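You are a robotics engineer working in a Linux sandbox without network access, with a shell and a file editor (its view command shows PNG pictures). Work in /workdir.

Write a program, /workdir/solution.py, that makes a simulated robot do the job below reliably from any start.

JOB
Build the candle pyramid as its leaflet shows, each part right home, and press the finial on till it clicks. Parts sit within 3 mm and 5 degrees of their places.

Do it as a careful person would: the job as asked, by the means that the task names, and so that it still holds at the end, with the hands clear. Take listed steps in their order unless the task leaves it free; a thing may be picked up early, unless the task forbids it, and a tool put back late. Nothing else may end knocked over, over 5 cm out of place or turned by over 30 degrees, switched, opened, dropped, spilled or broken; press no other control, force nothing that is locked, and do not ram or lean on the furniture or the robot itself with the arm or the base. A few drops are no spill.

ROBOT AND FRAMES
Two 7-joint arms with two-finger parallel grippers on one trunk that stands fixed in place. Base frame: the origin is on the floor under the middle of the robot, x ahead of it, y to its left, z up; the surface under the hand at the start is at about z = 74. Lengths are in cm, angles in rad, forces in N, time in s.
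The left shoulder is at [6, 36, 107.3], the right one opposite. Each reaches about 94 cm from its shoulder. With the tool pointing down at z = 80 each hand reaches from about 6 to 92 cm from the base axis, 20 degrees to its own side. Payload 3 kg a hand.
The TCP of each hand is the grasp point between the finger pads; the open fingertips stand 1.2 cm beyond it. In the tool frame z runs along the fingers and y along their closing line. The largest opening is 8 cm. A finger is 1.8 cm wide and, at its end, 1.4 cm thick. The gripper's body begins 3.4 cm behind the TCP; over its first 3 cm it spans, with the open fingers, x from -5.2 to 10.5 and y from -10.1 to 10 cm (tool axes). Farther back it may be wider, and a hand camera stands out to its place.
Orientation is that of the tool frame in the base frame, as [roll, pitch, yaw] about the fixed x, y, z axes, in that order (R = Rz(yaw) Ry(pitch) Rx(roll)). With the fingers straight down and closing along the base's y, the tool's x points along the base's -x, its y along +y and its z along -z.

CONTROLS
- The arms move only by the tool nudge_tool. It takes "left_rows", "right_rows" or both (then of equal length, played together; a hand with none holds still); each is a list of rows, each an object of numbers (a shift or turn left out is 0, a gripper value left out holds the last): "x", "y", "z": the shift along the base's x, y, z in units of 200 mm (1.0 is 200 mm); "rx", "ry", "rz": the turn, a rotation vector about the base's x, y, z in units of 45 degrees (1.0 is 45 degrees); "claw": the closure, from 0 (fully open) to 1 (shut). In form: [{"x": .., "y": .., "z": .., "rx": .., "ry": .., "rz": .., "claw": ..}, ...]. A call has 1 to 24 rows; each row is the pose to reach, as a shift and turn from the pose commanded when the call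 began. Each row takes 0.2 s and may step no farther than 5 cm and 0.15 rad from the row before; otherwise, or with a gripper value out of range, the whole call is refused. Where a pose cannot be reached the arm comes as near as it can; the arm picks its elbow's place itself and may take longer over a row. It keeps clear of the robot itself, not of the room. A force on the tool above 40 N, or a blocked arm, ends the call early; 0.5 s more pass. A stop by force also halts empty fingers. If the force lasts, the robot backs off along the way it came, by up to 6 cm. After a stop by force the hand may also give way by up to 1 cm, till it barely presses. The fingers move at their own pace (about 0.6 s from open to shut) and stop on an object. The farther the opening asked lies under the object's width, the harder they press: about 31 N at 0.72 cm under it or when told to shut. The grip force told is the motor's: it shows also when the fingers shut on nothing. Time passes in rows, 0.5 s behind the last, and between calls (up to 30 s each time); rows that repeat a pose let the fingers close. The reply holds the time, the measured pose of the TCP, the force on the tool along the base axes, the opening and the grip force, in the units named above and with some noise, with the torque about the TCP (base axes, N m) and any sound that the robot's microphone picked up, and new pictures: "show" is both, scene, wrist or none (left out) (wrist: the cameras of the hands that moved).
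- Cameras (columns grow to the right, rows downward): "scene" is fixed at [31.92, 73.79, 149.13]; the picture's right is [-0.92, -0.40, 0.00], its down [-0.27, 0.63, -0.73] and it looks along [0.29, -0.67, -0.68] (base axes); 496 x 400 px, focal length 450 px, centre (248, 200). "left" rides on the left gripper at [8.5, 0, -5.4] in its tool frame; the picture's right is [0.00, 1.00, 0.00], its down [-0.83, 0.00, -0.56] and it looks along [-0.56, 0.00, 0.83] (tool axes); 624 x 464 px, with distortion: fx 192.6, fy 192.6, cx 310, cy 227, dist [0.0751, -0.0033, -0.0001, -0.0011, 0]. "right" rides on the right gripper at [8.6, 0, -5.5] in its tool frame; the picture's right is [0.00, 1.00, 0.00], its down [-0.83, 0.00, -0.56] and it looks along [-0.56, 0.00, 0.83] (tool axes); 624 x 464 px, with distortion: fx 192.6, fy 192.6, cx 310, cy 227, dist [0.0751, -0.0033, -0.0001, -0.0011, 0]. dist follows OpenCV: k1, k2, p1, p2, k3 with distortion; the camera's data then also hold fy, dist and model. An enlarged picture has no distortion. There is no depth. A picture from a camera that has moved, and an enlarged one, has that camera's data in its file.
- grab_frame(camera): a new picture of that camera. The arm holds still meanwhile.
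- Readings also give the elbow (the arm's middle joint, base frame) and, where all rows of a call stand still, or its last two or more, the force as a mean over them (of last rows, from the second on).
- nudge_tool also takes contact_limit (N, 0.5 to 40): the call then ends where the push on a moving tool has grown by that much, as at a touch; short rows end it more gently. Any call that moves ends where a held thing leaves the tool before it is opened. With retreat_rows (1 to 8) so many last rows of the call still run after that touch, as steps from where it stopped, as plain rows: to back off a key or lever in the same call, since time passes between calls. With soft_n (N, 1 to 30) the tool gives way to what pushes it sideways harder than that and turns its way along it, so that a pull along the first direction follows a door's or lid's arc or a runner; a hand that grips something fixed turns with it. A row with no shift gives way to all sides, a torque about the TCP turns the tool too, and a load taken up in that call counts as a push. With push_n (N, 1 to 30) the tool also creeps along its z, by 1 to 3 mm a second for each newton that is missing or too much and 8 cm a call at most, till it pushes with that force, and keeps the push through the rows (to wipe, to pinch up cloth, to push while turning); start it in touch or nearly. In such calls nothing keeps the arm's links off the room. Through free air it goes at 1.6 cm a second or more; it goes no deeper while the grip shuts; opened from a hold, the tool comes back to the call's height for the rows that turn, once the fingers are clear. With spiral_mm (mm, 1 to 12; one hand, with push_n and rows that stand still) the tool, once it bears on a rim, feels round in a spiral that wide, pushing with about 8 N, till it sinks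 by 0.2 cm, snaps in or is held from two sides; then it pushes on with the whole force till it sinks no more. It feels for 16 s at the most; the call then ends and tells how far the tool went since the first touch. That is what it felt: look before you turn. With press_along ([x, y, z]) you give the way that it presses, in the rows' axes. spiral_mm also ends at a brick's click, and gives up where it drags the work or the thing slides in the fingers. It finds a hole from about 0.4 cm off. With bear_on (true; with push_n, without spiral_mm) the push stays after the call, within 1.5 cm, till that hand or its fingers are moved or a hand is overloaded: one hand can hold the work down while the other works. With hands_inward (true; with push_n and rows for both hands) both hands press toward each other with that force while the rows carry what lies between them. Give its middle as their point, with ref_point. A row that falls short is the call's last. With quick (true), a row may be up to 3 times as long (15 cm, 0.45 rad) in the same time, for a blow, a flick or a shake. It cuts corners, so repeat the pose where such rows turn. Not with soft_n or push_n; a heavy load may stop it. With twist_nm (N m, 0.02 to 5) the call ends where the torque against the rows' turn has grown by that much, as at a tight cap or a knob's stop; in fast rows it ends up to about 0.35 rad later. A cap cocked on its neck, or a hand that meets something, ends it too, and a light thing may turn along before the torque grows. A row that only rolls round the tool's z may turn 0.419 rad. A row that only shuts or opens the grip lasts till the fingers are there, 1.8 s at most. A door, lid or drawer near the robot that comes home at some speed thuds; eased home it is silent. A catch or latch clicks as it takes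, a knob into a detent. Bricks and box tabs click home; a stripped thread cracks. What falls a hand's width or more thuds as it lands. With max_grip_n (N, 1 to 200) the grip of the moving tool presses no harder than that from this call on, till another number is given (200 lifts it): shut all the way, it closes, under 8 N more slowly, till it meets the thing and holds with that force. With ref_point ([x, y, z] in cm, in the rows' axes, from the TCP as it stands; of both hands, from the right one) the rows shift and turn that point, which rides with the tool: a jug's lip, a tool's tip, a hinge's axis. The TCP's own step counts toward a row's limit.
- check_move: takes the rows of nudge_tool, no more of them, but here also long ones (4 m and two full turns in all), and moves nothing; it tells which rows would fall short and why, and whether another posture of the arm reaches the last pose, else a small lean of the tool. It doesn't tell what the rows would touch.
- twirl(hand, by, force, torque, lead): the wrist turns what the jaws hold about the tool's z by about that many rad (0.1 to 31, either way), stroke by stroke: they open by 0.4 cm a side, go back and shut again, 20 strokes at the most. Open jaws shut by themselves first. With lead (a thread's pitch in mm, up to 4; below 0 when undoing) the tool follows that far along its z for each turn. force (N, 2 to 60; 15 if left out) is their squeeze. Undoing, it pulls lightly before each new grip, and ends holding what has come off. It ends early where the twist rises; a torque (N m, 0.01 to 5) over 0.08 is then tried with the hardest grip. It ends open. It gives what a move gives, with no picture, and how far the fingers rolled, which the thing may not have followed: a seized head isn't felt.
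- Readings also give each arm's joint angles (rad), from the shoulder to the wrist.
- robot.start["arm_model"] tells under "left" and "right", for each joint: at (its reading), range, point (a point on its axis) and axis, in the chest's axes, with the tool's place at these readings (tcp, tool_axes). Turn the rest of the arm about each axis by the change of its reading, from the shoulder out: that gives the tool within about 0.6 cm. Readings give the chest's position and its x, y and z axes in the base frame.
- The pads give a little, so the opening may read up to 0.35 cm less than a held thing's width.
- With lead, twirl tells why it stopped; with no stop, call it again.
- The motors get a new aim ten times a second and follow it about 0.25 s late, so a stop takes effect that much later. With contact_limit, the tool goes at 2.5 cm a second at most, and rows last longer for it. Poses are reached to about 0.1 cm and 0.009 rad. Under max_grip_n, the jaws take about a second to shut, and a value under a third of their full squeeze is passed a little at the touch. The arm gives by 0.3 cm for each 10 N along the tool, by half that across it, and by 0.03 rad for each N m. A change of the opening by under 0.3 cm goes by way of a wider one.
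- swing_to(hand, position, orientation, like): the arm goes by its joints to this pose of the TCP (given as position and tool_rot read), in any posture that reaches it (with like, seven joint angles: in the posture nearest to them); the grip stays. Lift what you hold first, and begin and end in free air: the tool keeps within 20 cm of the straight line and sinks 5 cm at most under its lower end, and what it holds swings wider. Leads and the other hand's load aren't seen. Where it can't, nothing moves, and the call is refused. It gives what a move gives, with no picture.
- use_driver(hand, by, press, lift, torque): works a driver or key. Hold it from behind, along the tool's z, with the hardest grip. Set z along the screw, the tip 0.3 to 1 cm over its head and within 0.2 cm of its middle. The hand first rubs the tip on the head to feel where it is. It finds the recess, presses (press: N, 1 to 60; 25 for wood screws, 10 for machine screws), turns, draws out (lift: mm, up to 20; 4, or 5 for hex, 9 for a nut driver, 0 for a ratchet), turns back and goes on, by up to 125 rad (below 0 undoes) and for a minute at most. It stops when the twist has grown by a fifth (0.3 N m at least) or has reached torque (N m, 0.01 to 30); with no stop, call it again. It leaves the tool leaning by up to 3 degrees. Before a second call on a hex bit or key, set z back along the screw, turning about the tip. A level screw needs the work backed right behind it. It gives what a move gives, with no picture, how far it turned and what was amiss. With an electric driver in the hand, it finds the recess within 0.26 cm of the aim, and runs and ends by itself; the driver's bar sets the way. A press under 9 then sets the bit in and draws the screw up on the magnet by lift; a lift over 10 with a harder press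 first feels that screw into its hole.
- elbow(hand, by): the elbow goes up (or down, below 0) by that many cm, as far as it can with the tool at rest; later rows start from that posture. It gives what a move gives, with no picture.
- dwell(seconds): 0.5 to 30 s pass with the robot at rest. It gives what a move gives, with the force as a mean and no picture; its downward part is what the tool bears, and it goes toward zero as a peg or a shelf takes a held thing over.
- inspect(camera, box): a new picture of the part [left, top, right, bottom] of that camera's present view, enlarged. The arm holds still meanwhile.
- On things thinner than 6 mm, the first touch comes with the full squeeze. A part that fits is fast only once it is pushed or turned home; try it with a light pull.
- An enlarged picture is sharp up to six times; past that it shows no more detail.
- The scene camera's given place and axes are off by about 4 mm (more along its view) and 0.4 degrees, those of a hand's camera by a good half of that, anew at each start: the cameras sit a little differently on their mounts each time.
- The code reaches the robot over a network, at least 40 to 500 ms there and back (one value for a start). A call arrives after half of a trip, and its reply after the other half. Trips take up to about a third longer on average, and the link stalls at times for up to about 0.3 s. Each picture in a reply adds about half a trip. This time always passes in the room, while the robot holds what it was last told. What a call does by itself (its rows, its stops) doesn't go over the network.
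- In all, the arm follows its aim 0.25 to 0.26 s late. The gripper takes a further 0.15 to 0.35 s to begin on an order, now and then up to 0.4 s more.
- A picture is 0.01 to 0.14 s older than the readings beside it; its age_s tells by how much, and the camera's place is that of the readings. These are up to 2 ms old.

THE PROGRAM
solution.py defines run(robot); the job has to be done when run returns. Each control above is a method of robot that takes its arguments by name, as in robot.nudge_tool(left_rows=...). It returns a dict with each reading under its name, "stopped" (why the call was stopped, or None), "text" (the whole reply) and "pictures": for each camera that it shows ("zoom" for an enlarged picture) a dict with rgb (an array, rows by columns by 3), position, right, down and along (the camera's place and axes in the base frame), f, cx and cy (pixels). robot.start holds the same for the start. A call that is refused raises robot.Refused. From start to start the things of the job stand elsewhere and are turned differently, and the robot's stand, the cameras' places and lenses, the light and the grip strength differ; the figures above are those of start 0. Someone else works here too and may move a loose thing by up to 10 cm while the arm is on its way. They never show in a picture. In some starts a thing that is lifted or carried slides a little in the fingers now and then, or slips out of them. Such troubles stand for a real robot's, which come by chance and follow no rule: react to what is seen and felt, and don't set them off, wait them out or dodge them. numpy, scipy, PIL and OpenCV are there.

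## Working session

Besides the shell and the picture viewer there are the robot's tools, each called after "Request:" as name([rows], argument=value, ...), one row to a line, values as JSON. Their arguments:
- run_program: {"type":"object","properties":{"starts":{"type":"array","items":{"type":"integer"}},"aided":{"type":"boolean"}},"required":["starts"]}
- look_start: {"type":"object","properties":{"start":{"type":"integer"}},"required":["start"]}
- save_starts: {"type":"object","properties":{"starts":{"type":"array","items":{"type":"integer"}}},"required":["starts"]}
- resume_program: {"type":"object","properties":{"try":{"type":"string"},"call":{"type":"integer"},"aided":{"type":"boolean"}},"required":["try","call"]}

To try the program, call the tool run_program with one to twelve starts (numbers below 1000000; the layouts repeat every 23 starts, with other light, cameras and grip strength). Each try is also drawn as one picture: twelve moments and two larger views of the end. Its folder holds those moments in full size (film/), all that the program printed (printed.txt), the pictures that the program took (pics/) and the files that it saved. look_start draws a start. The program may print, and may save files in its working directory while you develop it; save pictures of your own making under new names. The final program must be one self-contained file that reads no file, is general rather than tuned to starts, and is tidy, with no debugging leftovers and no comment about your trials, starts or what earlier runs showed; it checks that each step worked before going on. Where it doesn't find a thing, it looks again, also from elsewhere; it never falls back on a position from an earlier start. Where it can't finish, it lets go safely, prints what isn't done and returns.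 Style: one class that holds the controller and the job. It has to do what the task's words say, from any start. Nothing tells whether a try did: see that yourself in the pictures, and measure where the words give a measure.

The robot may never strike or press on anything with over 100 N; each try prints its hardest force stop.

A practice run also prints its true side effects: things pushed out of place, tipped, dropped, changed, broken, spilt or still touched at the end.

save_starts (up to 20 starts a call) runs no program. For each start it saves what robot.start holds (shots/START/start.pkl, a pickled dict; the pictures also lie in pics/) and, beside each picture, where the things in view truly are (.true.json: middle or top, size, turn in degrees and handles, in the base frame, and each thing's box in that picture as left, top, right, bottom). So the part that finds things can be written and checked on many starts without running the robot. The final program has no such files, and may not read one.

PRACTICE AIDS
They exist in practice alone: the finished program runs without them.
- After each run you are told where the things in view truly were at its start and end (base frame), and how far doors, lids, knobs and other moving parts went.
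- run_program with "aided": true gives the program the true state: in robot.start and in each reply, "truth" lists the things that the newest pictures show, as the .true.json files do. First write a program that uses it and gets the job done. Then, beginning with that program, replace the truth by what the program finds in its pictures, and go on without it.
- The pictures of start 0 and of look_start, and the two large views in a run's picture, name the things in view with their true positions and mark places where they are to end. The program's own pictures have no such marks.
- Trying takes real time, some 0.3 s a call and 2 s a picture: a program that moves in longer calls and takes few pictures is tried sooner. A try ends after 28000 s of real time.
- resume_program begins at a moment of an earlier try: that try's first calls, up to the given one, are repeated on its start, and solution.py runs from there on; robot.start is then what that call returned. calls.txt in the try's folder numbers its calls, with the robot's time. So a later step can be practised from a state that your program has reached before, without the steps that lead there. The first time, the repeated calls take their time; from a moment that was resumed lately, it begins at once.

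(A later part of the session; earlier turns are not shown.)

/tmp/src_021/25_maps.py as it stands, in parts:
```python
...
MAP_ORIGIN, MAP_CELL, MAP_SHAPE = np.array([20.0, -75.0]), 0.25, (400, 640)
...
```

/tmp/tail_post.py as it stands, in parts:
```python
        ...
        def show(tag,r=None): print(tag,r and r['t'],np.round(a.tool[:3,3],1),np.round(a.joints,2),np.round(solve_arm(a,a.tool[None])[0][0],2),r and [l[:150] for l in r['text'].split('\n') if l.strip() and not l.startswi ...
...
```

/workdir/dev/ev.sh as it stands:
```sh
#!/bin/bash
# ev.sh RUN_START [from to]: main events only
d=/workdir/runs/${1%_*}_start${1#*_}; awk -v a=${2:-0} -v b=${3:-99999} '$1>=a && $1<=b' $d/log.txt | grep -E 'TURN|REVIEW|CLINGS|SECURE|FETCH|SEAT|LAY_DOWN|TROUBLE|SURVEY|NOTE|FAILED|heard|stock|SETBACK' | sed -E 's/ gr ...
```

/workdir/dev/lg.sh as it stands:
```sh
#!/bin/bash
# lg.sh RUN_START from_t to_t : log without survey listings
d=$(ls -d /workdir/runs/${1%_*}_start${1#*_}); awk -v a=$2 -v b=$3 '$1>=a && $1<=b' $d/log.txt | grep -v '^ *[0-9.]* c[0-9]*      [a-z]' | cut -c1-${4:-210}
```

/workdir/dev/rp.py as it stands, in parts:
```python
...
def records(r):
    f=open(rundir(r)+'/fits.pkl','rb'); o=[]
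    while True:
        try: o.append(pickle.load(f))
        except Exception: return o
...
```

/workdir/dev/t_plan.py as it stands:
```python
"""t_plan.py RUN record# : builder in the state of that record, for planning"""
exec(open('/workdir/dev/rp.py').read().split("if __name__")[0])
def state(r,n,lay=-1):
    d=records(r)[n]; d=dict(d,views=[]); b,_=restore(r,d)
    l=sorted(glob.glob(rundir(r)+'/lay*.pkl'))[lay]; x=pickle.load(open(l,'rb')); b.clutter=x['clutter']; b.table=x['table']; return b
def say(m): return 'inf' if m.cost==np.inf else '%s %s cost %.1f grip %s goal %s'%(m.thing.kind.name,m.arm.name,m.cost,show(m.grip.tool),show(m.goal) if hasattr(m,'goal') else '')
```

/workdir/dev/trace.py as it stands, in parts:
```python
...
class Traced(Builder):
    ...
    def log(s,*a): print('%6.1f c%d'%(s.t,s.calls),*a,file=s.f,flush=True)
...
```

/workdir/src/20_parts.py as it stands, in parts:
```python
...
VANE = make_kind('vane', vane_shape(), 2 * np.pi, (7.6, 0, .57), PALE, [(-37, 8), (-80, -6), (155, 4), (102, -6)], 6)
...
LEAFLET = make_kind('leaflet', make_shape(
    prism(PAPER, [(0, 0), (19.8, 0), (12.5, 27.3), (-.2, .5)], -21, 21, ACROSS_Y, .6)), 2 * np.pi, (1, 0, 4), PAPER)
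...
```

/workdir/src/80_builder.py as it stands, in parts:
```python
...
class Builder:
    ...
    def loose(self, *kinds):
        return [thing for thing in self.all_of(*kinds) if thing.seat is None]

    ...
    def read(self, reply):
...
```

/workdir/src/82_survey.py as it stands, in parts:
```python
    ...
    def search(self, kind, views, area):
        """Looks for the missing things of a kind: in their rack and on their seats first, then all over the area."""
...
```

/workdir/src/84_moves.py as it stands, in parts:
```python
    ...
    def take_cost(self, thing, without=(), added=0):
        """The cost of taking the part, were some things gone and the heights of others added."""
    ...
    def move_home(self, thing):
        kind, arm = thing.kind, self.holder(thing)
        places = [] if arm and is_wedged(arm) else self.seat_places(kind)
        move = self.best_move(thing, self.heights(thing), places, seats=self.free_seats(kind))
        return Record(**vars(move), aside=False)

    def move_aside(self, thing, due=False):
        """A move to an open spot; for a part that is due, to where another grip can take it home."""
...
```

```bash
cd /workdir && dev/ev.sh 029_161 | grep -E "FETCH|LAY" | cut -c1-120 | tail -22; grep -A24 "stock#24 " runs/029_start161/log.txt | cut -c1-110 | grep -E "vane|leaf|base"; cat src/20_parts.py | sed -n 1,142p
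```

```text
 136.7 FETCH turntable left cost 0.0 seat 0  goal (66.05 9.99 76.42 | 0.0 0.0 -90.0)
 149.3 FETCH turntable left cost 0.0 seat 0  goal (66.05 9.99 76.42 | 0.0 0.0 -90.0)
 202.7 FETCH fir tree left cost 9.6 seat 0  goal (67.10 13.80 77.23 | 0.0 0.0 29.4)
 262.0 FETCH acorn right cost 2.9 seat 0  goal (68.88 7.20 77.25 | -0.0 0.0 136.1)
 322.9 FETCH toadstool left cost 3.4 seat 0  goal (62.24 8.87 77.23 | 0.0 -0.1 16.2)
 384.6 FETCH candle left cost 0.5 seat 2  goal (72.62 15.47 76.47 | -0.0 0.0 -15.0)
 427.9 FETCH candle left cost 0.0 seat 0  goal (72.64 4.46 76.48 | 0.1 0.0 -75.1)
 482.6 FETCH candle left cost 0.0 seat 1  goal (59.41 4.41 76.46 | 0.1 0.1 -105.0)
 530.6 FETCH candle left cost 0.3 seat 3  goal (59.42 15.52 76.49 | -0.0 0.0 -90.2)
 578.5 FETCH pillar left cost 0.0 seat 0  goal (66.00 2.13 74.92 | -0.0 0.0 -45.1)
 631.6 FETCH pillar left cost 0.0 seat 1  goal (66.02 17.76 74.96 | 0.1 -0.0 44.9)
 680.2 FETCH bridge bar right cost 1.6 seat 0  goal (66.02 9.90 87.28 | 0.0 -0.0 89.8)
 748.7 FETCH hub right cost 0.7 seat 0  goal (66.07 9.96 90.53 | 0.0 -0.0 121.1)
 797.6 FETCH finial right cost 20.0 seat None aside goal (70.04 -20.04 75.99 | 45.0 90.0 0.0)
 822.4 LAY_DOWN finial right cost 9.8 seat None aside goal (70.04 -20.04 75.99 | 45.0 90.0 0.0)
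 841.0 FETCH vane right cost 4.5 seat 0  goal (64.01 9.85 92.39 | -0.1 0.0 -178.7)
 885.4 FETCH vane right cost 5.8 seat 0  goal (64.03 9.86 92.36 | 0.8 0.2 -177.0)
 925.8 FETCH vane left cost 5.0 seat 4  goal (66.93 11.77 92.35 | -1.7 0.4 63.1)
 982.9 FETCH vane left cost 1.8 seat 3  goal (67.97 10.09 92.44 | 0.1 -2.1 3.4)
1027.2 FETCH vane right cost 4.6 seat 2  goal (67.06 8.29 92.40 | 2.5 -1.1 -57.9)
1084.2 FETCH vane left cost 2.3 seat 4  goal (66.96 11.71 92.44 | -1.0 -1.5 63.9)
1139.7 FETCH finial right cost 6.2 seat 0  goal (65.96 9.90 92.35 | -1.0 -1.8 92.1)
  79.4 c33      base None (66.05 10.00 74.04 | -0.0 -0.0 90.0)
  79.4 c33      vane tray None (64.05 -17.54 73.98 | -0.1 0.0 -0.0)
  79.4 c33      leaflet None (88.93 -18.78 74.06 | 0.1 0.0 -3.6)
  79.4 c33      vane None (56.23 -7.57 76.83 | -0.1 3.2 -89.9)
  79.4 c33      vane None (46.82 -3.73 75.28 | -36.3 8.0 72.4)
  79.4 c33      vane None (90.79 12.08 75.28 | -37.0 7.5 139.3)
  79.4 c33      vane None (64.03 -27.08 76.16 | -36.5 7.5 170.6)
  79.4 c33      vane None (76.42 -14.30 76.15 | -37.0 7.5 156.3)
  79.4 c33      vane None (49.75 -15.54 75.98 | -14.6 14.4 -138.2)
# ---------------------------------------------------------------- the things of the job
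PALE, OAK, WALNUT, CHERRY, RED, FIR, BRASS, WHITE, FELT, TABLE, PAPER, STEEL = range(12)
ACROSS_X = pose(turn=np.full(3, 2 * np.pi / 3 / np.sqrt(3)))    # draws a (y, z) outline out along x
ACROSS_Y = pose(turn=(np.pi / 2, 0, 0))                         # draws an (x, z) outline out along y
BASE_TOP, DISC_TOP, SHAFT_TOP, HUB_TOP, TRAY_TOP = 2.19, 0.77, 14.08, 1.8, 0.9
CUPS = [(x, y, BASE_TOP) for x in (-5.53, 5.53) for y in (-6.59, 6.59)]
PEGS = [spin(k * 2 * np.pi / 3) @ pose((4, 0, DISC_TOP)) for k in range(3)]
SOCKETS = [spin(k * np.pi / 3) @ pose((2, 0, HUB_TOP)) for k in range(6)]
DROOP = pose(turn=(0, .05, 0))                                  # how a vane hangs in a socket
SQUARE = np.array(rectangle(-0.36, 0.36, -0.36, 0.36))


def turned(material, *profile, place=np.eye(4), step=0.2):
    """A lathed solid with flat ends, from its profile as radius, height, radius, height, ..."""
    corners = np.reshape(profile, (-1, 2))
    return lathe(material, np.vstack([corners[0] * (0, 1), corners, corners[-1] * (0, 1)]), place, step)


def bore(radius, bottom, top, x=0.0):
    return prism(WALNUT, circle(radius, 12), bottom, top, pose((x, 0, 0)), hollow=True)


def base_shape():
    angles = np.arange(96) * np.pi / 48
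    rim = polar(10.3 + 0.55 * np.abs(np.cos(8 * angles)), angles)[:, :2]
    cups = [turned(BRASS, 1.48, 0, 1.48, .17, .93, .17, .93, 1.45, .98, 1.45, .98, 1.6, .725, 1.6, .725, .2,
                   place=pose(cup)) for cup in CUPS]
    return make_shape(prism(WALNUT, rim, 0, .72, step=.35), turned(WALNUT, 10.3, .7, 10.3, BASE_TOP, step=.35), *cups,
                      turned(BRASS, 1.2, 0, 1.2, .19, .39, .19, .39, 2.88, .29, 2.98, place=pose((0, 0, BASE_TOP))),
                      bore(.52, .8, BASE_TOP, -7.8), bore(.52, .8, BASE_TOP, 7.8))


def turntable_shape():
    return make_shape(turned(PALE, 5.79, 0, 5.79, DISC_TOP, step=.25),
                      turned(PALE, 1.29, DISC_TOP, 1.1, 1.12, 1.1, 3.39, .6, 4, .6, SHAFT_TOP),
                      turned(BRASS, .328, SHAFT_TOP, .328, 16.89, .25, 16.97), bore(.43, 0, 3),
                      *[turned(PALE, .3, 0, .3, 1.04, .22, 1.12, place=peg) for peg in PEGS])


def pillar_shape():
    half = np.reshape([.38, 0, .484, .12, .484, 1.34, .885, 1.34, .885, 2.15, .57, 2.43, .85, 2.79, .6, 3.25, .85, 5,
                       .896, 6.845], (-1, 2))
    return make_shape(turned(CHERRY, *half, *(half[-2::-1] * (1, -1) + (0, 13.69))))


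def bar_shape():
    end, middle = polar(1.6, np.linspace(-2.29, 2.29, 17)) + (7.81, 0, 0), polar(1.8, np.linspace(.73, 2.41, 8))
    half = np.vstack([end, middle])[:, :2]
    return make_shape(prism(WALNUT, np.vstack([half, -half]), 0, 1.38),
                      bore(.553, 0, 1.38, -7.81), bore(.7, 0, 1.38), bore(.553, 0, 1.38, 7.81))


def vane_peg():
    return block(PALE, (-.33, .33), (-.33, .33), (-1.29, .05), step=.12)


def vane_shape():
    half = np.reshape([3.2, .55, 7.37, 2, 8.4, 2.18, 9.05, 2.01, 9.66, 1.69, 10.24, .98], (-1, 2))
    blade = np.vstack([half * (1, -1), (10.47, 0), half[::-1]])
    return make_shape(block(PALE, (-.54, 3.27), (-.58, .58), (0, 1.15), step=.15), vane_peg(),
                      prism(PALE, blade, -.115, .115, pose((0, 0, .57), (np.pi / 6, 0, 0))))


def stem_roll(angle):
    """The motion that rolls a vane about its stem."""
    return pose((0, 0, .575), (angle, 0, 0)) @ pose((0, 0, -.575))


def tray_shape(*racks):
    return make_shape(block(FELT, (-16, 16), (-12.5, 12.5), (0, TRAY_TOP), step=.45),
                      *[block(OAK, x, y, (TRAY_TOP - .05, top), step=.3) for x, y, top in racks])


def make_kind(name, shape, period, mark, material, rests=(), count=1):
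    """period: the turn about z after which it looks the same (0 if round); mark: a point within its main
    material; rests: the (roll, pitch) in degrees in which it can lie, apart from upright."""
    rests = [pose(turn=Rotation.from_euler('xy', rest, degrees=True).as_rotvec()) for rest in [(0, 0), *rests]]
    return Record(name=name, shape=shape, period=period, mark=np.array(mark, float), material=material, rests=rests,
                  count=count, key=None, tray=None, slots=[], carrier=None)


def detail(shape, inside):
    """The part of a shape whose points pass a test."""
    edges, faces = inside(shape.edges[:, 0]), inside(shape.faces[:, 0])
    return Record(edges=shape.edges[edges], crease=shape.crease[edges], faces=shape.faces[faces],
                  materials=shape.materials[faces], middle=shape.middle, radius=shape.radius)


BASE = make_kind('base', base_shape(), np.pi, (0, 8, BASE_TOP), WALNUT)
TURNTABLE = make_kind('turntable', turntable_shape(), 2 * np.pi / 3, (-3, 0, DISC_TOP), PALE, [(0, 108)])
TREE = make_kind('fir tree', make_shape(
    turned(PALE, 1.1, 0, 1.1, 1.58), bore(.35, 0, 1),
    turned(FIR, 1.49, 1.58, .7, 2.88, 1.195, 2.88, .5, 4.18, .84, 4.18, .04, 5.99)), 0, (0, 0, 2.6), FIR,
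    [(0, 103)])
TOADSTOOL = make_kind('toadstool', make_shape(
    turned(WHITE, 1.1, 0, 1.1, 1.42, .95, 1.45, .72, 3.08), bore(.35, 0, 1),
    turned(RED, 1.445, 3.08, 1.39, 3.56, 1.14, 4.05, .85, 4.3, .45, 4.5)), 0, (0, 0, 3.6), RED, [(0, 84)])
ACORN = make_kind('acorn', make_shape(
    turned(WALNUT, 1.1, 0, 1.1, 1.38, .72, 1.4, 1.38, 2.16, 1.37, 2.82), bore(.35, 0, 1),
    turned(CHERRY, 1.22, 2.82, 1.23, 3.89, .785, 4.56, .1, 5.25)), 0, (0, 0, 3.7), CHERRY, [(0, 91)])
CANDLE = make_kind('candle', make_shape(turned(RED, .6, 0, .694, .09, .694, 5.75, .15, 6.5)), 0, (0, 0, 3), RED,
                   [(0, 90)], 4)
PILLAR = make_kind('pillar', pillar_shape(), 0, (0, 0, 6.85), CHERRY, [(0, 90)], 2)
BAR = make_kind('bridge bar', bar_shape(), np.pi, (3.5, 0, .7), WALNUT, [(90, 0)])
HUB = make_kind('hub', make_shape(
    turned(CHERRY, 2.895, 0, 2.895, HUB_TOP), bore(.374, 0, HUB_TOP),
    *[prism(CHERRY, SQUARE, -1.4, 0, socket, .12, hollow=True) for socket in SOCKETS]), np.pi / 3, (0, 0, .9), CHERRY,
    [(0, 90)])
VANE = make_kind('vane', vane_shape(), 2 * np.pi, (7.6, 0, .57), PALE, [(-37, 8), (-80, -6), (155, 4), (102, -6)], 6)
FINIAL = make_kind('finial', make_shape(
    turned(WALNUT, 1.1, 0, 1.09, .43, .8, .7, 1.11, 1.5, 1.08, 2.41, .68, 2.88, .18, 3.41), bore(.39, 0, 1)), 0,
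    (0, 0, 1.7), WALNUT, [(0, 90)])
CANDLE_TRAY = make_kind('candle tray', tray_shape(((10.5, 13.5), (-11, 11), 2.4), ((-3, 7.5), (-9.5, -6.5), 2.4)),
                        2 * np.pi, (0, 0, TRAY_TOP), FELT)
VANE_TRAY = make_kind('vane tray', tray_shape(((-15, 15), (8.8, 11.2), 2.72)), 2 * np.pi, (0, 0, TRAY_TOP), FELT)
LEAFLET = make_kind('leaflet', make_shape(
    prism(PAPER, [(0, 0), (19.8, 0), (12.5, 27.3), (-.2, .5)], -21, 21, ACROSS_Y, .6)), 2 * np.pi, (1, 0, 4), PAPER)

# What tells how a thing is turned, and where the racks hold parts.
TURNTABLE.key = detail(TURNTABLE.shape, lambda p: (np.abs(length(p[:, :2]) - 4) < .4) & (p[:, 2] > DISC_TOP / 2))
HUB.key = detail(HUB.shape, lambda p: (np.abs(length(p[:, :2]) - 2) < .6) & (p[:, 2] > HUB_TOP / 2))
for tray in CANDLE_TRAY, VANE_TRAY:
    tray.key = detail(tray.shape, lambda p: p[:, 2] > TRAY_TOP + .3)
VANE_PEG = make_shape(vane_peg())
CANDLE.tray, CANDLE.slots = CANDLE_TRAY, [pose((12, 5.5 * k - 8.25, TRAY_TOP)) for k in range(4)]
PILLAR.tray, PILLAR.slots = CANDLE_TRAY, [pose((x, -8, 1.05)) for x in (-.45, 5.55)]
VANE.tray = VANE_TRAY
VANE.slots = [pose((5.2 * k - 13, 10, 2.74), (0, 0, -np.pi / 2)) @ DROOP for k in range(6)]


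def with_vanes(shape, sockets):
    """The shape with a vane in each of the sockets; of their edges only those of the stems count."""
    whole, stem = Record(**vars(shape)), detail(VANE.shape, lambda p: length(p) < 3.6)
    for place in [socket @ DROOP for socket in sockets]:
        edges = stem.edges @ place[:3, :3].T + np.outer([1, 0, 0, 0], place[:3, 3])
        solids = [Record(**vars(solid) | {'local': solid.local @ inverse(place)}) for solid in VANE.shape.solids]
        whole.edges, whole.crease = np.concatenate([whole.edges, edges]), np.r_[whole.crease, stem.crease]
        whole.solids = whole.solids + solids
        whole.radius = length(moved(place, stem.middle) - shape.middle) + stem.radius
    return whole
```

```bash
cd /workdir && grep -nE "vane loose.*\((9[0-9]|8[89])\.[0-9]+ " runs/031_start184/log.txt | cut -c1-200 | head; dev/lg.sh 031_184 1040 1045 200 | tail -4; export OMP_NUM_THREADS=1; cat > /tmp/t1.py <<'E'
exec(open('/workdir/dev/t_plan.py').read())
recs=records('031_184')
n=max(i for i,d in enumerate(recs) if d['t']<1044)
for nn,lay in (n,0),(len(recs)-1,-1):
    b=state('031_184',nn,lay)
    v=b.loose(VANE)[0]; print(show(v.place))
    t=time.time(); print('take',b.take_cost(v),'alone',b.take_cost(v,[t for t in b.things if t is not v and t.kind is LEAFLET]),time.time()-t)
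    b.clutter=np.full(MAP_SHAPE,b.ground,np.float32); print('no clutter',b.take_cost(v),'alone',b.take_cost(v,[t for t in b.things if t is not v]))
    print(say(b.move_home(v)),say(b.move_aside(v,True)))
    for a in b.arms: print(a.name,a.points[1],len(a.failures))
E
python /tmp/t1.py
```

```text
41:  55.8 c28   fit#20 vane loose OK ['0.80/0.80', '0.07/0.11', '0.46/0.54'] sh 5.7 d [0.03 0.21 0.07] [0.2 0.1 0. ] (90.90 12.14 75.22 | -36.9 7.4 139.4)
76:  79.5 c35   fit#25 vane loose OK ['0.02/0.06', '0.67/0.69', '0.08/0.15', '0.39/0.64', '0.36/0.40', '0.05/0.09', '0.00/0.00', '0.41/0.48', '0.03/0.05', '0.00/0.00', '0.21/0.31', '0.02/0.06', '0.00/
657:1107.5 c641   fit#229 vane loose OK ['0.48/0.52', '0.10/0.15', '0.12/0.30', '0.80/0.81', '0.09/0.15', '0.37/0.54'] sh 4.3 d [ 1.44 -1.02 -0.06] [ 0.5 -0.9 -0.9] (97.16 8.07 75.24 | -37.1 8.1 137.0
730:1182.5 c670   fit#253 vane loose OK ['0.84/0.86', '0.08/0.12', '0.00/0.00'] sh 2.6 d [-0.07  0.04  0.03] [-0.2  0.1 -0.1] (97.08 8.12 75.27 | -36.8 8.2 136.9)
802:1249.2 c697   fit#277 vane loose OK ['0.79/0.81', '0.07/0.12', '0.41/0.55'] sh 4.3 d [ 0.07 -0.01 -0.07] [-0.1  0.   0.1] (97.16 8.10 75.20 | -36.7 8.2 137.1)
1043.3 c614   fit#209 vane loose OK ['0.65/0.68', '0.08/0.16', '0.00/0.00'] sh 1.9 d [-0.02 -0.02 -0.05] [3.5 2.6 0.5] (67.16 8.18 92.34 | -0.1 5.6 -60.9)
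1043.3 c614   NOTE vane 1 off [0. 0. 0.] 0.0 deg
1043.3 c614 SETBACK RuntimeError('no grip brings the vane home') 
1043.3 c614 SURVEY
(95.72 9.10 75.30 | -36.1 7.8 138.0)
take inf alone inf 10.236175537109375
no clutter inf alone inf
inf inf
left [  5.97  35.99 107.31] 0
right [  5.99 -36.01 107.31] 0
(97.16 8.10 75.20 | -36.7 8.2 137.1)
take inf alone inf 6.215250730514526
no clutter inf alone inf
inf inf
left [  5.97  35.99 107.31] 0
right [  5.99 -36.01 107.31] 0
```

```bash
cd /workdir && dev/lg.sh 031_184 65 100 330 | head -30; cat dev/pic.py | head -30; ls runs/031_start184/pics | sed -n 1,40p | tr '\n' ' '
```

```text
  65.4 c33     cal (0.27 -0.10 -0.17 | -0.1 -0.1 -0.1) [0. 0. 0.] [ 0.15  0.01 -0.01]
  65.4 c33     cal (0.02 -0.04 0.35 | -0.0 0.1 0.2) [ 0.08 -0.01  0.  ] [0.02 0.   0.12]
  65.4 c33 FETCH vane left cost 22.2 seat None aside grip (2.26 -0.00 1.31 | 180.0 12.0 -0.0) skew 0.00 asp | 21.0 0.0 0.0) goal (62.26 -21.21 76.03 | 3.0 8.0 90.0) cpu 33
  79.5 c34    travel left (88.67 13.32 83.07 | 163.4 18.7 136.1) [ 0.3  1.2  0.   1.  -0.2  0.6 -0.3] planned [ 0.3  1.2 -0.1  0.9 -0.1  0.6 -0.3]
  79.5 c35   fit#25 vane loose OK ['0.02/0.06', '0.67/0.69', '0.08/0.15', '0.39/0.64', '0.36/0.40', '0.05/0.09', '0.00/0.00', '0.41/0.48', '0.03/0.05', '0.00/0.00', '0.21/0.31', '0.02/0.06', '0.00/0.04'] sh 1.4 d [ 4.82 -3.04  0.08] [-0.9  0.2 -1.4] (95.72 9.10 75.30 | -36.1 7.8 138.0)
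  79.5 c35 FETCH turntable left cost 0.0 seat 0  grip (-0.00 0.00 13.90 | 180.0 0.0 180.0) skew 0.00 asp | 0.0 0.0 -30.0) goal (66.14 10.04 76.40 | -0.1 -0.0 -135.0) cpu 40
  89.9 c36    travel left (64.86 42.34 97.54 | 180.0 0.2 -131.5) [ 0.1  0.2 -0.2  2.   0.1  0.9  0.7] planned [-0.1  0.2 -0.   2.   0.   0.9  0.7]
  89.9 c37   fit#26 turntable loose OK ['0.65/0.67'] sh 1.3 d [-0.02  0.05 -0.04] [-0.  -0.1 -0.2] (64.80 42.29 74.88 | -0.0 0.1 78.4)
  94.0 c40   fit#27 turntable loose OK ['0.64/0.66'] sh 1.3 d [-0.03 -0.05  0.  ] [-0.2  0.2  0.1] (64.77 42.24 74.88 | 0.1 0.3 78.5)
  99.0 c43    cmd l 2 {} (64.79 42.27 88.76 | -179.8 -0.2 -131.7) F [-0.2, 0.1, 0.7] w 1.13 18.4
"""pic.py RUN call... : the pictures taken at these calls"""
exec(open('/workdir/dev/rp.py').read().split("if __name__")[0])
d=rundir(sys.argv[1]); pics=sorted(glob.glob(d+'/pics/*_zoom.png'),key=lambda p:int(os.path.basename(p).split('_')[0]))
calls=[int(l.split()[0].strip('.:')) for l in open(d+'/calls.txt') if 'inspect' in l]
ims=[]
for c in map(int,sys.argv[2:]):
    k=int(np.argmin(np.abs(np.array(calls)-c))); im=cv2.imread(pics[k]); cv2.putText(im,'c%d'%calls[k],(3,20),0,.7,(0,255,255),2); ims.append(im)
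sheet(ims,min(4,len(ims)) if len(ims)>3 else len(ims),w=400)
000_left.json 000_left.png 000_right.json 000_right.png 000_scene.json 000_scene.png 002_zoom.json 002_zoom.png 004_zoom.json 004_zoom.png 007_zoom.json 007_zoom.png 009_zoom.json 009_zoom.png 011_zoom.json 011_zoom.png 014_zoom.json 014_zoom.png 016_zoom.json 016_zoom.png 019_zoom.json 019_zoom.png 022_zoom.json 022_zoom.png 024_zoom.json 024_zoom.png 028_zoom.json 028_zoom.png 032_zoom.json 032_zoom.png 038_zoom.json 038_zoom.png 040_zoom.json 040_zoom.png 043_zoom.json 043_zoom.png 046_zoom.json 046_zoom.png 049_zoom.json 049_zoom.png 
```

```bash
cd /workdir && dev/ev.sh 031_173 0 700 | head -70
```

```text
   0.0 SURVEY
  24.9 stock#0 missing []
  63.1 REVIEW
  63.1 stock#24 missing []
  76.7 FETCH vane left cost 35.3 seat None aside goal (63.96 -22.22 75.97 | -16.0 8.0 45.0)
 109.9 LAY_DOWN vane left cost 8.9 seat None aside goal (62.56 -18.52 75.70 | 98.0 -6.0 -0.0)
 126.0 FETCH turntable left cost 0.0 seat 0  goal (72.88 13.01 76.37 | 0.1 -0.0 0.0)
 148.2 SEAT turntable left cost 0.0 seat 0  goal (72.88 13.01 76.37 | -0.0 -0.1 90.0)
 178.5   NOTE turntable 0 off [-0.03  0.01  0.03] 0.1 deg
 178.5 FETCH fir tree left cost 5.7 seat 0  goal (72.07 17.28 77.19 | 0.0 0.0 -89.5)
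 196.9 SEAT fir tree left cost 1.3 seat 0  goal (72.07 17.28 77.19 | 0.0 0.0 -89.5)
 224.4   NOTE fir tree 0 off [0.   0.03 0.05] 0.2 deg
 224.4 TURN turntable left 90 cost 4.7
 260.8 FETCH acorn left cost 1.9 seat 0  goal (74.16 16.65 77.23 | 0.0 0.0 -120.6)
 285.4 SEAT acorn left cost 0.0 seat 0  goal (74.16 16.65 77.23 | 0.0 0.0 -120.6)
 316.4   NOTE acorn 0 off [-0.01  0.02  0.05] 0.3 deg
 316.4 FETCH pillar left cost 14.6 seat None aside goal (63.91 37.66 75.77 | -45.0 90.0 0.0)
 348.7 LAY_DOWN pillar left cost 12.6 seat None aside goal (63.91 37.66 75.77 | -45.0 90.0 0.0)
 362.5   CLINGS pillar [0.2  0.33 0.04]
 365.6   CLINGS pillar [0.2  0.03 0.37]
 371.8 TURN turntable left 45 cost 18.0
 432.2 FETCH toadstool left cost 15.3 seat 0  goal (75.98 12.20 77.24 | 0.0 -0.0 -135.6)
 469.2   fit#72 toadstool loose FAILED ['0.29/0.50', '0.32/0.51', '0.28/0.48', '0.28/0.48', '0.16/0.39'] sh 0.1 d [0. 0. 0.] [0. 0
 469.2 TROUBLE ('the toadstool is not where it was expected')
 469.2 SETBACK ('the toadstool is not where it was expected') 
 472.3 SURVEY
 514.1 REVIEW
 514.1 stock#96 missing []
 527.9 FETCH toadstool left cost 15.4 seat 0  goal (75.92 12.18 77.10 | -0.1 0.1 -135.7)
 564.2   fit#98 toadstool loose FAILED ['0.00/0.00', '0.08/0.39', '0.11/0.43', '0.02/0.13'] sh 0.0 d [0. 0. 0.] [-0. -0. -0.] (92.
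 564.2 TROUBLE ('the toadstool is not where it was expected')
 564.2 SETBACK ('the toadstool is not where it was expected') 
 567.0 SURVEY
 626.0 REVIEW
 626.0 stock#122 missing []
 641.3 FETCH pillar left cost 15.2 seat None aside goal (72.34 41.09 75.76 | 45.0 -90.0 0.0)
 678.0 LAY_DOWN pillar left cost 12.6 seat None aside goal (72.34 41.09 75.76 | 45.0 -90.0 0.0)
 689.5   CLINGS pillar [0.04 0.   0.28]
 695.9 TURN turntable left 90 cost 10.8
```

```bash
cd /workdir && python dev/pic.py 031_184 25 28 35 && cp /tmp/a.png /tmp/b.png; dev/lg.sh 031_173 425 570 250 | grep -v "fit#.*seated" | head -40 | cut -c1-250; dev/ev.sh 031_173 690 900
```

```text
 429.0 c197    cmd l 2 {} (72.15 13.30 90.34 | 179.5 -0.3 -150.7) F [-0.6, -1.3, -0.2] w 3.22 0.1
 432.2 c199   spin turntable 0.0
 432.2 c199 FETCH toadstool left cost 15.3 seat 0  grip (-0.69 0.00 3.82 | 180.0 24.0 180.0) skew 0.00 asp | 0.0 0.0 -15.0) goal (75.98 12.20 77.24 | 0.0 -0.0 -135.6) cpu 180
 465.6 c200    travel left (92.20 37.63 85.33 | -178.8 23.6 163.2) [-0.   1.2  0.   0.9  0.2  0.7 -0.5] planned [-0.1  1.2  0.1  0.9  0.1  0.7 -0.4]
 465.6 c201   fit#71 toadstool loose OK ['0.54/0.62', '0.56/0.62', '0.30/0.33'] sh 0.9 d [-0.02  0.06 -0.14] [ 0.8 -0.7 -1. ] (92.83 37.53 73.98 | -0.0 0.1 -2.8)
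 469.2 c204   fit#72 toadstool loose FAILED ['0.29/0.50', '0.32/0.51', '0.28/0.48', '0.28/0.48', '0.16/0.39'] sh 0.1 d [0. 0. 0.] [0. 0. 0.] (92.83 37.53 73.98 | -0.0 0.1 -2.8)
 469.2 c204 TROUBLE RuntimeError('the toadstool is not where it was expected')
 469.2 c204 SETBACK RuntimeError('the toadstool is not where it was expected') 
 472.3 c205 SURVEY
 477.2 c206    travel left (51.34 19.56 107.08 | 179.9 0.0 128.4) [ 0.1 -0.2  0.2  2.3  0.   1.  -0.6] planned [ 0.1 -0.2  0.2  2.3  0.1  1.  -0.6]
 480.0 c208    travel left (77.37 17.62 106.96 | -179.7 0.1 128.4) [ 0.2  0.6  0.1  1.1 -0.1  1.4 -0.6] planned [ 0.1  0.7  0.2  1.1 -0.1  1.4 -0.6]
 483.1 c210    travel left (75.39 45.63 106.95 | 179.6 -0.1 128.5) [-0.2  0.5  0.1  1.4 -0.   1.3 -1. ] planned [-0.2  0.5  0.1  1.4 -0.1  1.3 -1. ]
 485.6 c212    travel left (51.13 49.71 106.92 | 179.9 0.3 128.4) [-0.3 -0.2 -0.   2.3 -0.   1.  -1.2] planned [-0.4 -0.2  0.1  2.3  0.   1.  -1.2]
 489.2 c214    travel right (51.27 -12.52 106.88 | 179.9 0.2 -128.7) [ 0.6 -0.1 -0.1  2.2 -0.   1.  -0.4] planned [ 0.5 -0.1  0.   2.2  0.   1.  -0.4]
 492.7 c216    travel right (77.29 -10.32 107.29 | -179.9 -0.2 -128.6) [ 0.4  0.8 -0.2  0.9  0.1  1.5 -0.6] planned [ 0.3  0.8 -0.   0.9 -0.   1.5 -0.5]
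 495.7 c218    travel right (75.17 -38.24 106.92 | -179.9 -0.1 -128.2) [ 0.2  0.5 -0.2  1.4  0.1  1.2 -1. ] planned [-0.   0.5 -0.   1.4  0.   1.2 -0.9]
 498.3 c220    travel right (50.98 -42.54 107.01 | -179.9 0.1 -128.7) [ 0.2 -0.3 -0.3  2.4 -0.1  1.  -1. ] planned [-0.1 -0.3 -0.1  2.4 -0.   1.  -1. ]
 498.3 c221   fit#73 base loose OK ['0.58/0.63'] sh 3.5 d [-0.03 -0.02 -0.09] [0. 0. 0.] (72.07 13.26 73.95 | 0.1 0.0 1.8)
 502.4 c222    travel left (82.14 25.52 94.84 | -179.7 50.2 96.3) [-0.2  0.9  0.3  1.3  0.8  1.1 -1.9] planned [-0.2  0.9  0.3  1.3  0.8  1.1 -1.9]
 502.4 c222    post left True [ 9. 22.  9.] [-0.2  0.9  0.3  1.3  0.8  1.1 -1.9]
 507.7 c224    travel right (82.72 0.92 94.38 | -179.5 50.5 -95.8) [ 0.3  1.   0.1  0.9  0.9  0.9 -1.6] planned [ 0.2  1.1  0.3  1.   0.8  0.9 -1.6]
 507.7 c224    post right True [ 10. -22.   8.] [ 0.3  1.   0.1  0.9  0.9  0.9 -1.6]
 510.5 c226    travel left (60.26 18.39 97.89 | 179.8 36.4 106.3) [-0.1  0.1  0.4  2.3  0.9  0.6 -1.8] planned [ 0.1  0.1  0.2  2.3  1.   0.7 -1.8]
 510.5 c226    post left True [-15.  15.  14.] [-0.1  0.1  0.4  2.3  0.9  0.6 -1.8]
 514.1 c228    travel right (49.21 -2.84 108.17 | 179.8 36.4 -106.2) [ 0.5 -0.2  0.1  2.4  0.8  0.6 -1.3] planned [ 0.6 -0.2 -0.   2.4  0.8  0.6 -1.3]
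 514.1 c228    post right True [-26. -26.  25.] [ 0.5 -0.2  0.1  2.4  0.8  0.6 -1.3]
 514.1 c229 REVIEW
 514.1 c229   fit#74 candle tray loose OK ['0.60/0.65'] sh 4.7 d [-0.01  0.01  0.01] [-0.1 -0.1 -0. ] (74.03 42.54 73.98 | -0.2 -0.0 0.0)
 514.1 c229   fit#75 vane tray loose OK ['0.58/0.70'] sh 4.3 d [ 0.01 -0.01 -0.02] [-0.   0.   0.1] (74.58 -12.27 73.90 | -0.0 0.0 -0.1)
 514.1 c229   fit#76 leaflet loose OK ['0.42/0.54'] sh 2.1 d [-0.03 -0.03  0.01] [-0.1 -0.  -0.1] (97.08 -16.10 73.94 | 0.1 -0.2 -11.0)
 514.1 c229   spin turntable 0.0
 514.1 c229   fit#79 toadstool loose OK ['0.42/0.54', '0.42/0.54'] sh 3.9 d [-0.   -0.07  0.18] [-0.9  0.6 -1. ] (92.82 37.46 74.16 | -1.0 0.6 -3.7)
 514.1 c229   fit#81 candle loose OK ['0.51/0.63', '0.53/0.64'] sh 2.9 d [ 0.   -0.02  0.13] [ 0.2 -0.5 -2.3] (86.04 34.53 75.05 | 0.3 0.1 -5.6)
 514.1 c229   fit#82 candle loose OK ['0.52/0.65', '0.34/0.46'] sh 2.8 d [0.09 0.02 0.11] [ 0.7 -0.6 -3.5] (86.12 40.01 75.08 | 0.1 -0.5 -3.6)
 514.1 c229   fit#83 candle loose OK ['0.48/0.61', '0.52/0.62'] sh 2.7 d [0.31 0.   0.17] [ 0.6 -3.1  2.2] (86.14 45.52 75.17 | 0.1 -0.2 1.1)
 514.1 c229   fit#84 candle loose OK ['0.57/0.68'] sh 2.6 d [0.19 0.17 0.15] [ 1.8 -2.8  0.4] (86.10 51.01 75.00 | -0.4 -0.9 0.8)
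 514.1 c229   fit#85 pillar loose OK ['0.43/0.55', '0.43/0.56'] sh 4.1 d [-0.03  0.01  0.05] [0.1 0.3 0. ] (63.46 38.03 75.84 | -90.4 78.5 -44.1)
 514.1 c229   fit#86 pillar loose OK ['0.52/0.60', '0.51/0.60'] sh 3.4 d [0.01 0.06 0.04] [ 0.3 -0.2  0.3] (73.59 34.55 75.13 | 0.2 -0.2 0.3)
 514.1 c229   fit#87 bridge bar loose OK ['0.58/0.63'] sh 4.2 d [-0.04 -0.01 -0.01] [ 0.6  0.9 -0. ] (77.49 -25.59 74.70 | 0.9 -5.2 70.0)
 514.1 c229   fit#88 hub loose OK ['0.51/0.65', '0.51/0.65'] sh 4.6 d [-0.03 -0.03  0.02] [ 0.3  0.3 -0. ] (66.91 -33.38 73.92 | -0.2 -0.0 22.2)
 695.9 TURN turntable left 90 cost 10.8
 755.2 FETCH toadstool left cost 8.0 seat 0  goal (73.20 17.11 77.23 | 0.0 -0.0 -90.8)
 793.2 SEAT toadstool left cost 1.5 seat 0  goal (73.20 17.11 77.23 | 0.0 -0.0 -90.8)
 823.8   NOTE toadstool 0 off [ 0.01 -0.02  0.08] 0.1 deg
 823.8 FETCH candle left cost 0.2 seat 3  goal (77.46 20.00 76.42 | -0.0 0.0 -103.2)
 842.2 SEAT candle left cost 0.0 seat 3  goal (77.46 20.00 76.42 | -0.0 0.0 -103.2)
 865.9   NOTE candle 3 off [0.02 0.24 0.03] 2.8 deg
 865.9 FETCH candle left cost 0.2 seat 1  goal (66.35 19.63 76.45 | 0.0 0.1 -88.2)
 882.6 SEAT candle left cost 0.0 seat 1  goal (66.35 19.63 76.45 | 0.0 0.1 -88.2)
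```

View /tmp/b.png

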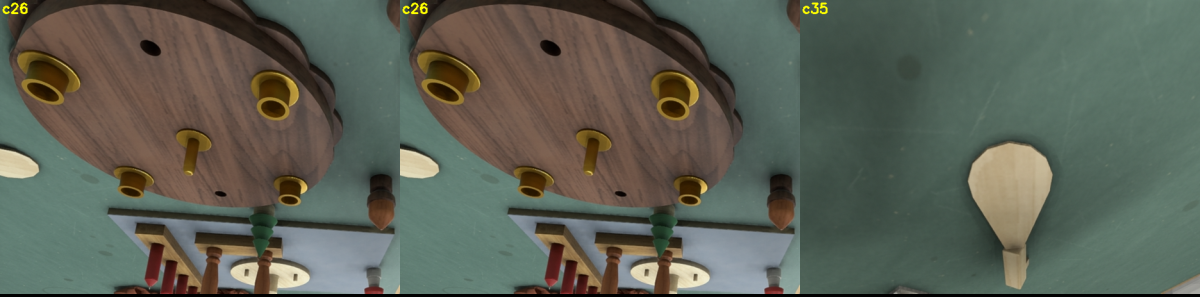

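```bash
cd /workdir && cat > /tmp/mv.py <<'E'
import glob,re,numpy as np
tot=0
for d in sorted(glob.glob('runs/02[0-9]_start*')+glob.glob('runs/03[0-9]_start*')):
    try: L=open(d+'/log.txt').read().split('\n')
    except: continue
    tot+=1; n=0; first=False; seen=set()
    for l in L:
        if ' FETCH ' in l: n+=1; first=True; continue
        m=re.search(r"fit#\d+ (.*?) (loose|held|seated) (OK|FAILED) .* d \[(.*?)\] \[.*?\] \((.*?) \|",l)
        if m and first:
            first=False; dd=np.array(m.group(4).split(),float); p=np.array(m.group(5).split(),float)
            if np.hypot(*dd[:2])>2 or m.group(3)=='FAILED':
                r=lambda p:min(np.hypot(p[0]-6,p[1]-s) for s in(36,-36))
                print(d[5:],'t',l.split()[0],'n',n,m.group(1),m.group(3),dd[:2],'r %.0f->%.0f'%(r(p-dd),r(p)))
print(tot)
E
python /tmp/mv.py | cut -c1-120
```

```text
020_start31 t 916.8 n 18 vane OK [2.17 1.19] r 70->72
020_start36 t 1510.8 n 26 toadstool FAILED [0. 0.] r 67->67
021_start56 t 92.5 n 1 turntable FAILED [0. 0.] r 59->59
021_start61 t 112.3 n 2 turntable FAILED [0. 0.] r 57->57
021_start62 t 1080.2 n 21 finial FAILED [0. 0.] r 54->54
025_start102 t 442.7 n 7 toadstool OK [-0.94  2.4 ] r 84->83
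025_start103 t 142.4 n 2 turntable OK [ 7.74 -3.56] r 55->63
026_start126 t 1553.3 n 27 vane OK [-4.78 -1.27] r 55->50
026_start128 t 794.1 n 14 pillar OK [6.36 0.17] r 49->55
027_start148 t 320.1 n 4 toadstool FAILED [0. 0.] r 82->82
029_start161 t 149.3 n 2 turntable OK [-5.57 -1.51] r 59->53
029_start165 t 160.0 n 2 turntable OK [ 6.49 -4.73] r 60->66
030_start174 t 961.3 n 16 hub FAILED [0. 0.] r 82->82
030_start179 t 1310.1 n 23 vane FAILED [0. 0.] r 54->54
030_start179 t 1474.1 n 26 vane OK [ 7.34 -5.89] r 53->59
030_start183 t 1167.5 n 22 vane OK [-0.44  6.02] r 81->80
031_start184 t 79.5 n 1 vane OK [ 4.82 -3.04] r 88->94
97
```

```bash
cd /workdir && python dev/pic.py 031_173 201 204 && dev/lg.sh 031_173 527 566 250 | cut -c1-250 | tail -6; dev/ev.sh 031_187 | grep -B4 -A7 SETBACK | head -60; dev/ev.sh 031_193 | grep -B5 -A7 SETBACK | head -30
```

```text
 527.9 c233 FETCH toadstool left cost 15.4 seat 0  grip (-0.69 0.00 3.82 | 180.0 24.0 180.0) skew 0.00 asp | 0.0 0.0 -15.0) goal (75.92 12.18 77.10 | -0.1 0.1 -135.7) cpu 240
 560.0 c234    travel left (92.27 37.73 85.18 | -178.5 23.5 161.9) [-0.   1.2 -0.   0.8  0.3  0.7 -0.5] planned [-0.1  1.2  0.1  0.8  0.1  0.7 -0.5]
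 560.0 c235   fit#97 toadstool loose OK ['0.57/0.63'] sh 0.9 d [ 0.11  0.03 -0.09] [ 1.  -0.6 -1.4] (92.93 37.49 74.07 | 0.0 0.1 -5.1)
 564.2 c238   fit#98 toadstool loose FAILED ['0.00/0.00', '0.08/0.39', '0.11/0.43', '0.02/0.13'] sh 0.0 d [0. 0. 0.] [-0. -0. -0.] (92.93 37.49 74.07 | 0.0 0.1 -5.1)
 564.2 c238 TROUBLE RuntimeError('the toadstool is not where it was expected')
 564.2 c238 SETBACK RuntimeError('the toadstool is not where it was expected') 
 287.8   NOTE fir tree 0 off [ 0.33 -0.01  0.04] 0.9 deg
 287.8 FETCH toadstool left cost 13.2 seat None  goal (55.00 27.76 75.92 | 0.0 84.0 90.0)
 331.3   SECURE toadstool 1.62
 333.0 TROUBLE ('the toadstool slipped out of the fingers')
 333.0 SETBACK ('the toadstool slipped out of the fingers') 
 337.7 SURVEY
 382.6 REVIEW
 382.6 stock#84 missing []
 398.0 TURN turntable left -135 cost 13.1
 450.4 FETCH toadstool left cost 10.1 seat 0  goal (65.72 2.28 77.19 | 0.0 -0.2 -111.9)
 495.6 SEAT toadstool left cost 4.3 seat 0  goal (65.72 2.28 77.19 | 0.0 -0.2 -111.9)
 530.5   NOTE toadstool 0 off [-0.02 -0.12  0.01] 1.0 deg
--
 890.5   NOTE hub 0 off [-0.   -0.02  0.06] 0.4 deg
 890.5 FETCH vane left cost 5.6 seat 0  goal (64.12 6.47 92.41 | 0.5 -0.4 172.3)
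 906.4   fit#181 vane loose FAILED ['0.00/0.06', '0.24/0.40', '0.00/0.00', '0.02/0.24', '0.18/0.32', '0.00/0.00', '0.00/0.00', '0.
 906.4 TROUBLE ('the vane is not where it was expected')
 906.4 SETBACK ('the vane is not where it was expected') 
 909.2 SURVEY
 954.2 REVIEW
 954.2   fit#202 vane loose FAILED ['0.01/0.09', '0.12/0.18', '0.19/0.26', '0.02/0.08', '0.04/0.06', '0.10/0.20', '0.06/0.14'] sh 
 954.2 stock#205 missing []
 954.2 FETCH vane right cost 9.2 seat 2  goal (66.85 4.50 92.29 | 0.0 0.0 -67.7)
 988.7 SEAT vane right cost 4.1 seat 2  goal (66.85 4.50 92.29 | 0.0 0.0 -67.7)
1011.6   NOTE vane 2 off [0. 0. 0.] 0.0 deg
 905.5 SEAT vane right cost 1.2 seat 1  goal (64.41 5.84 92.43 | -1.5 -1.0 148.7)
 928.5   NOTE vane 1 off [0. 0. 0.] 0.0 deg
 928.5 FETCH vane left cost 5.5 seat 5  goal (67.84 5.82 92.44 | 0.9 -1.7 28.2)
 946.1   SECURE vane 1.26
 947.6 TROUBLE ('the vane slipped out of the fingers')
 947.6 SETBACK ('the vane slipped out of the fingers') 
 950.1 SURVEY
 998.8 REVIEW
 998.8 stock#224 missing []
 998.8 FETCH vane left cost 4.3 seat 5  goal (67.84 5.91 92.14 | 0.0 0.0 28.1)
1021.6 SEAT vane left cost 4.0 seat 5  goal (67.84 5.91 92.14 | 0.0 0.0 28.1)
1047.6   NOTE vane 5 off [0. 0. 0.] 0.0 deg
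1047.6 FETCH finial right cost 0.9 seat 0  goal (66.02 4.97 92.29 | -0.6 0.0 149.4)
```

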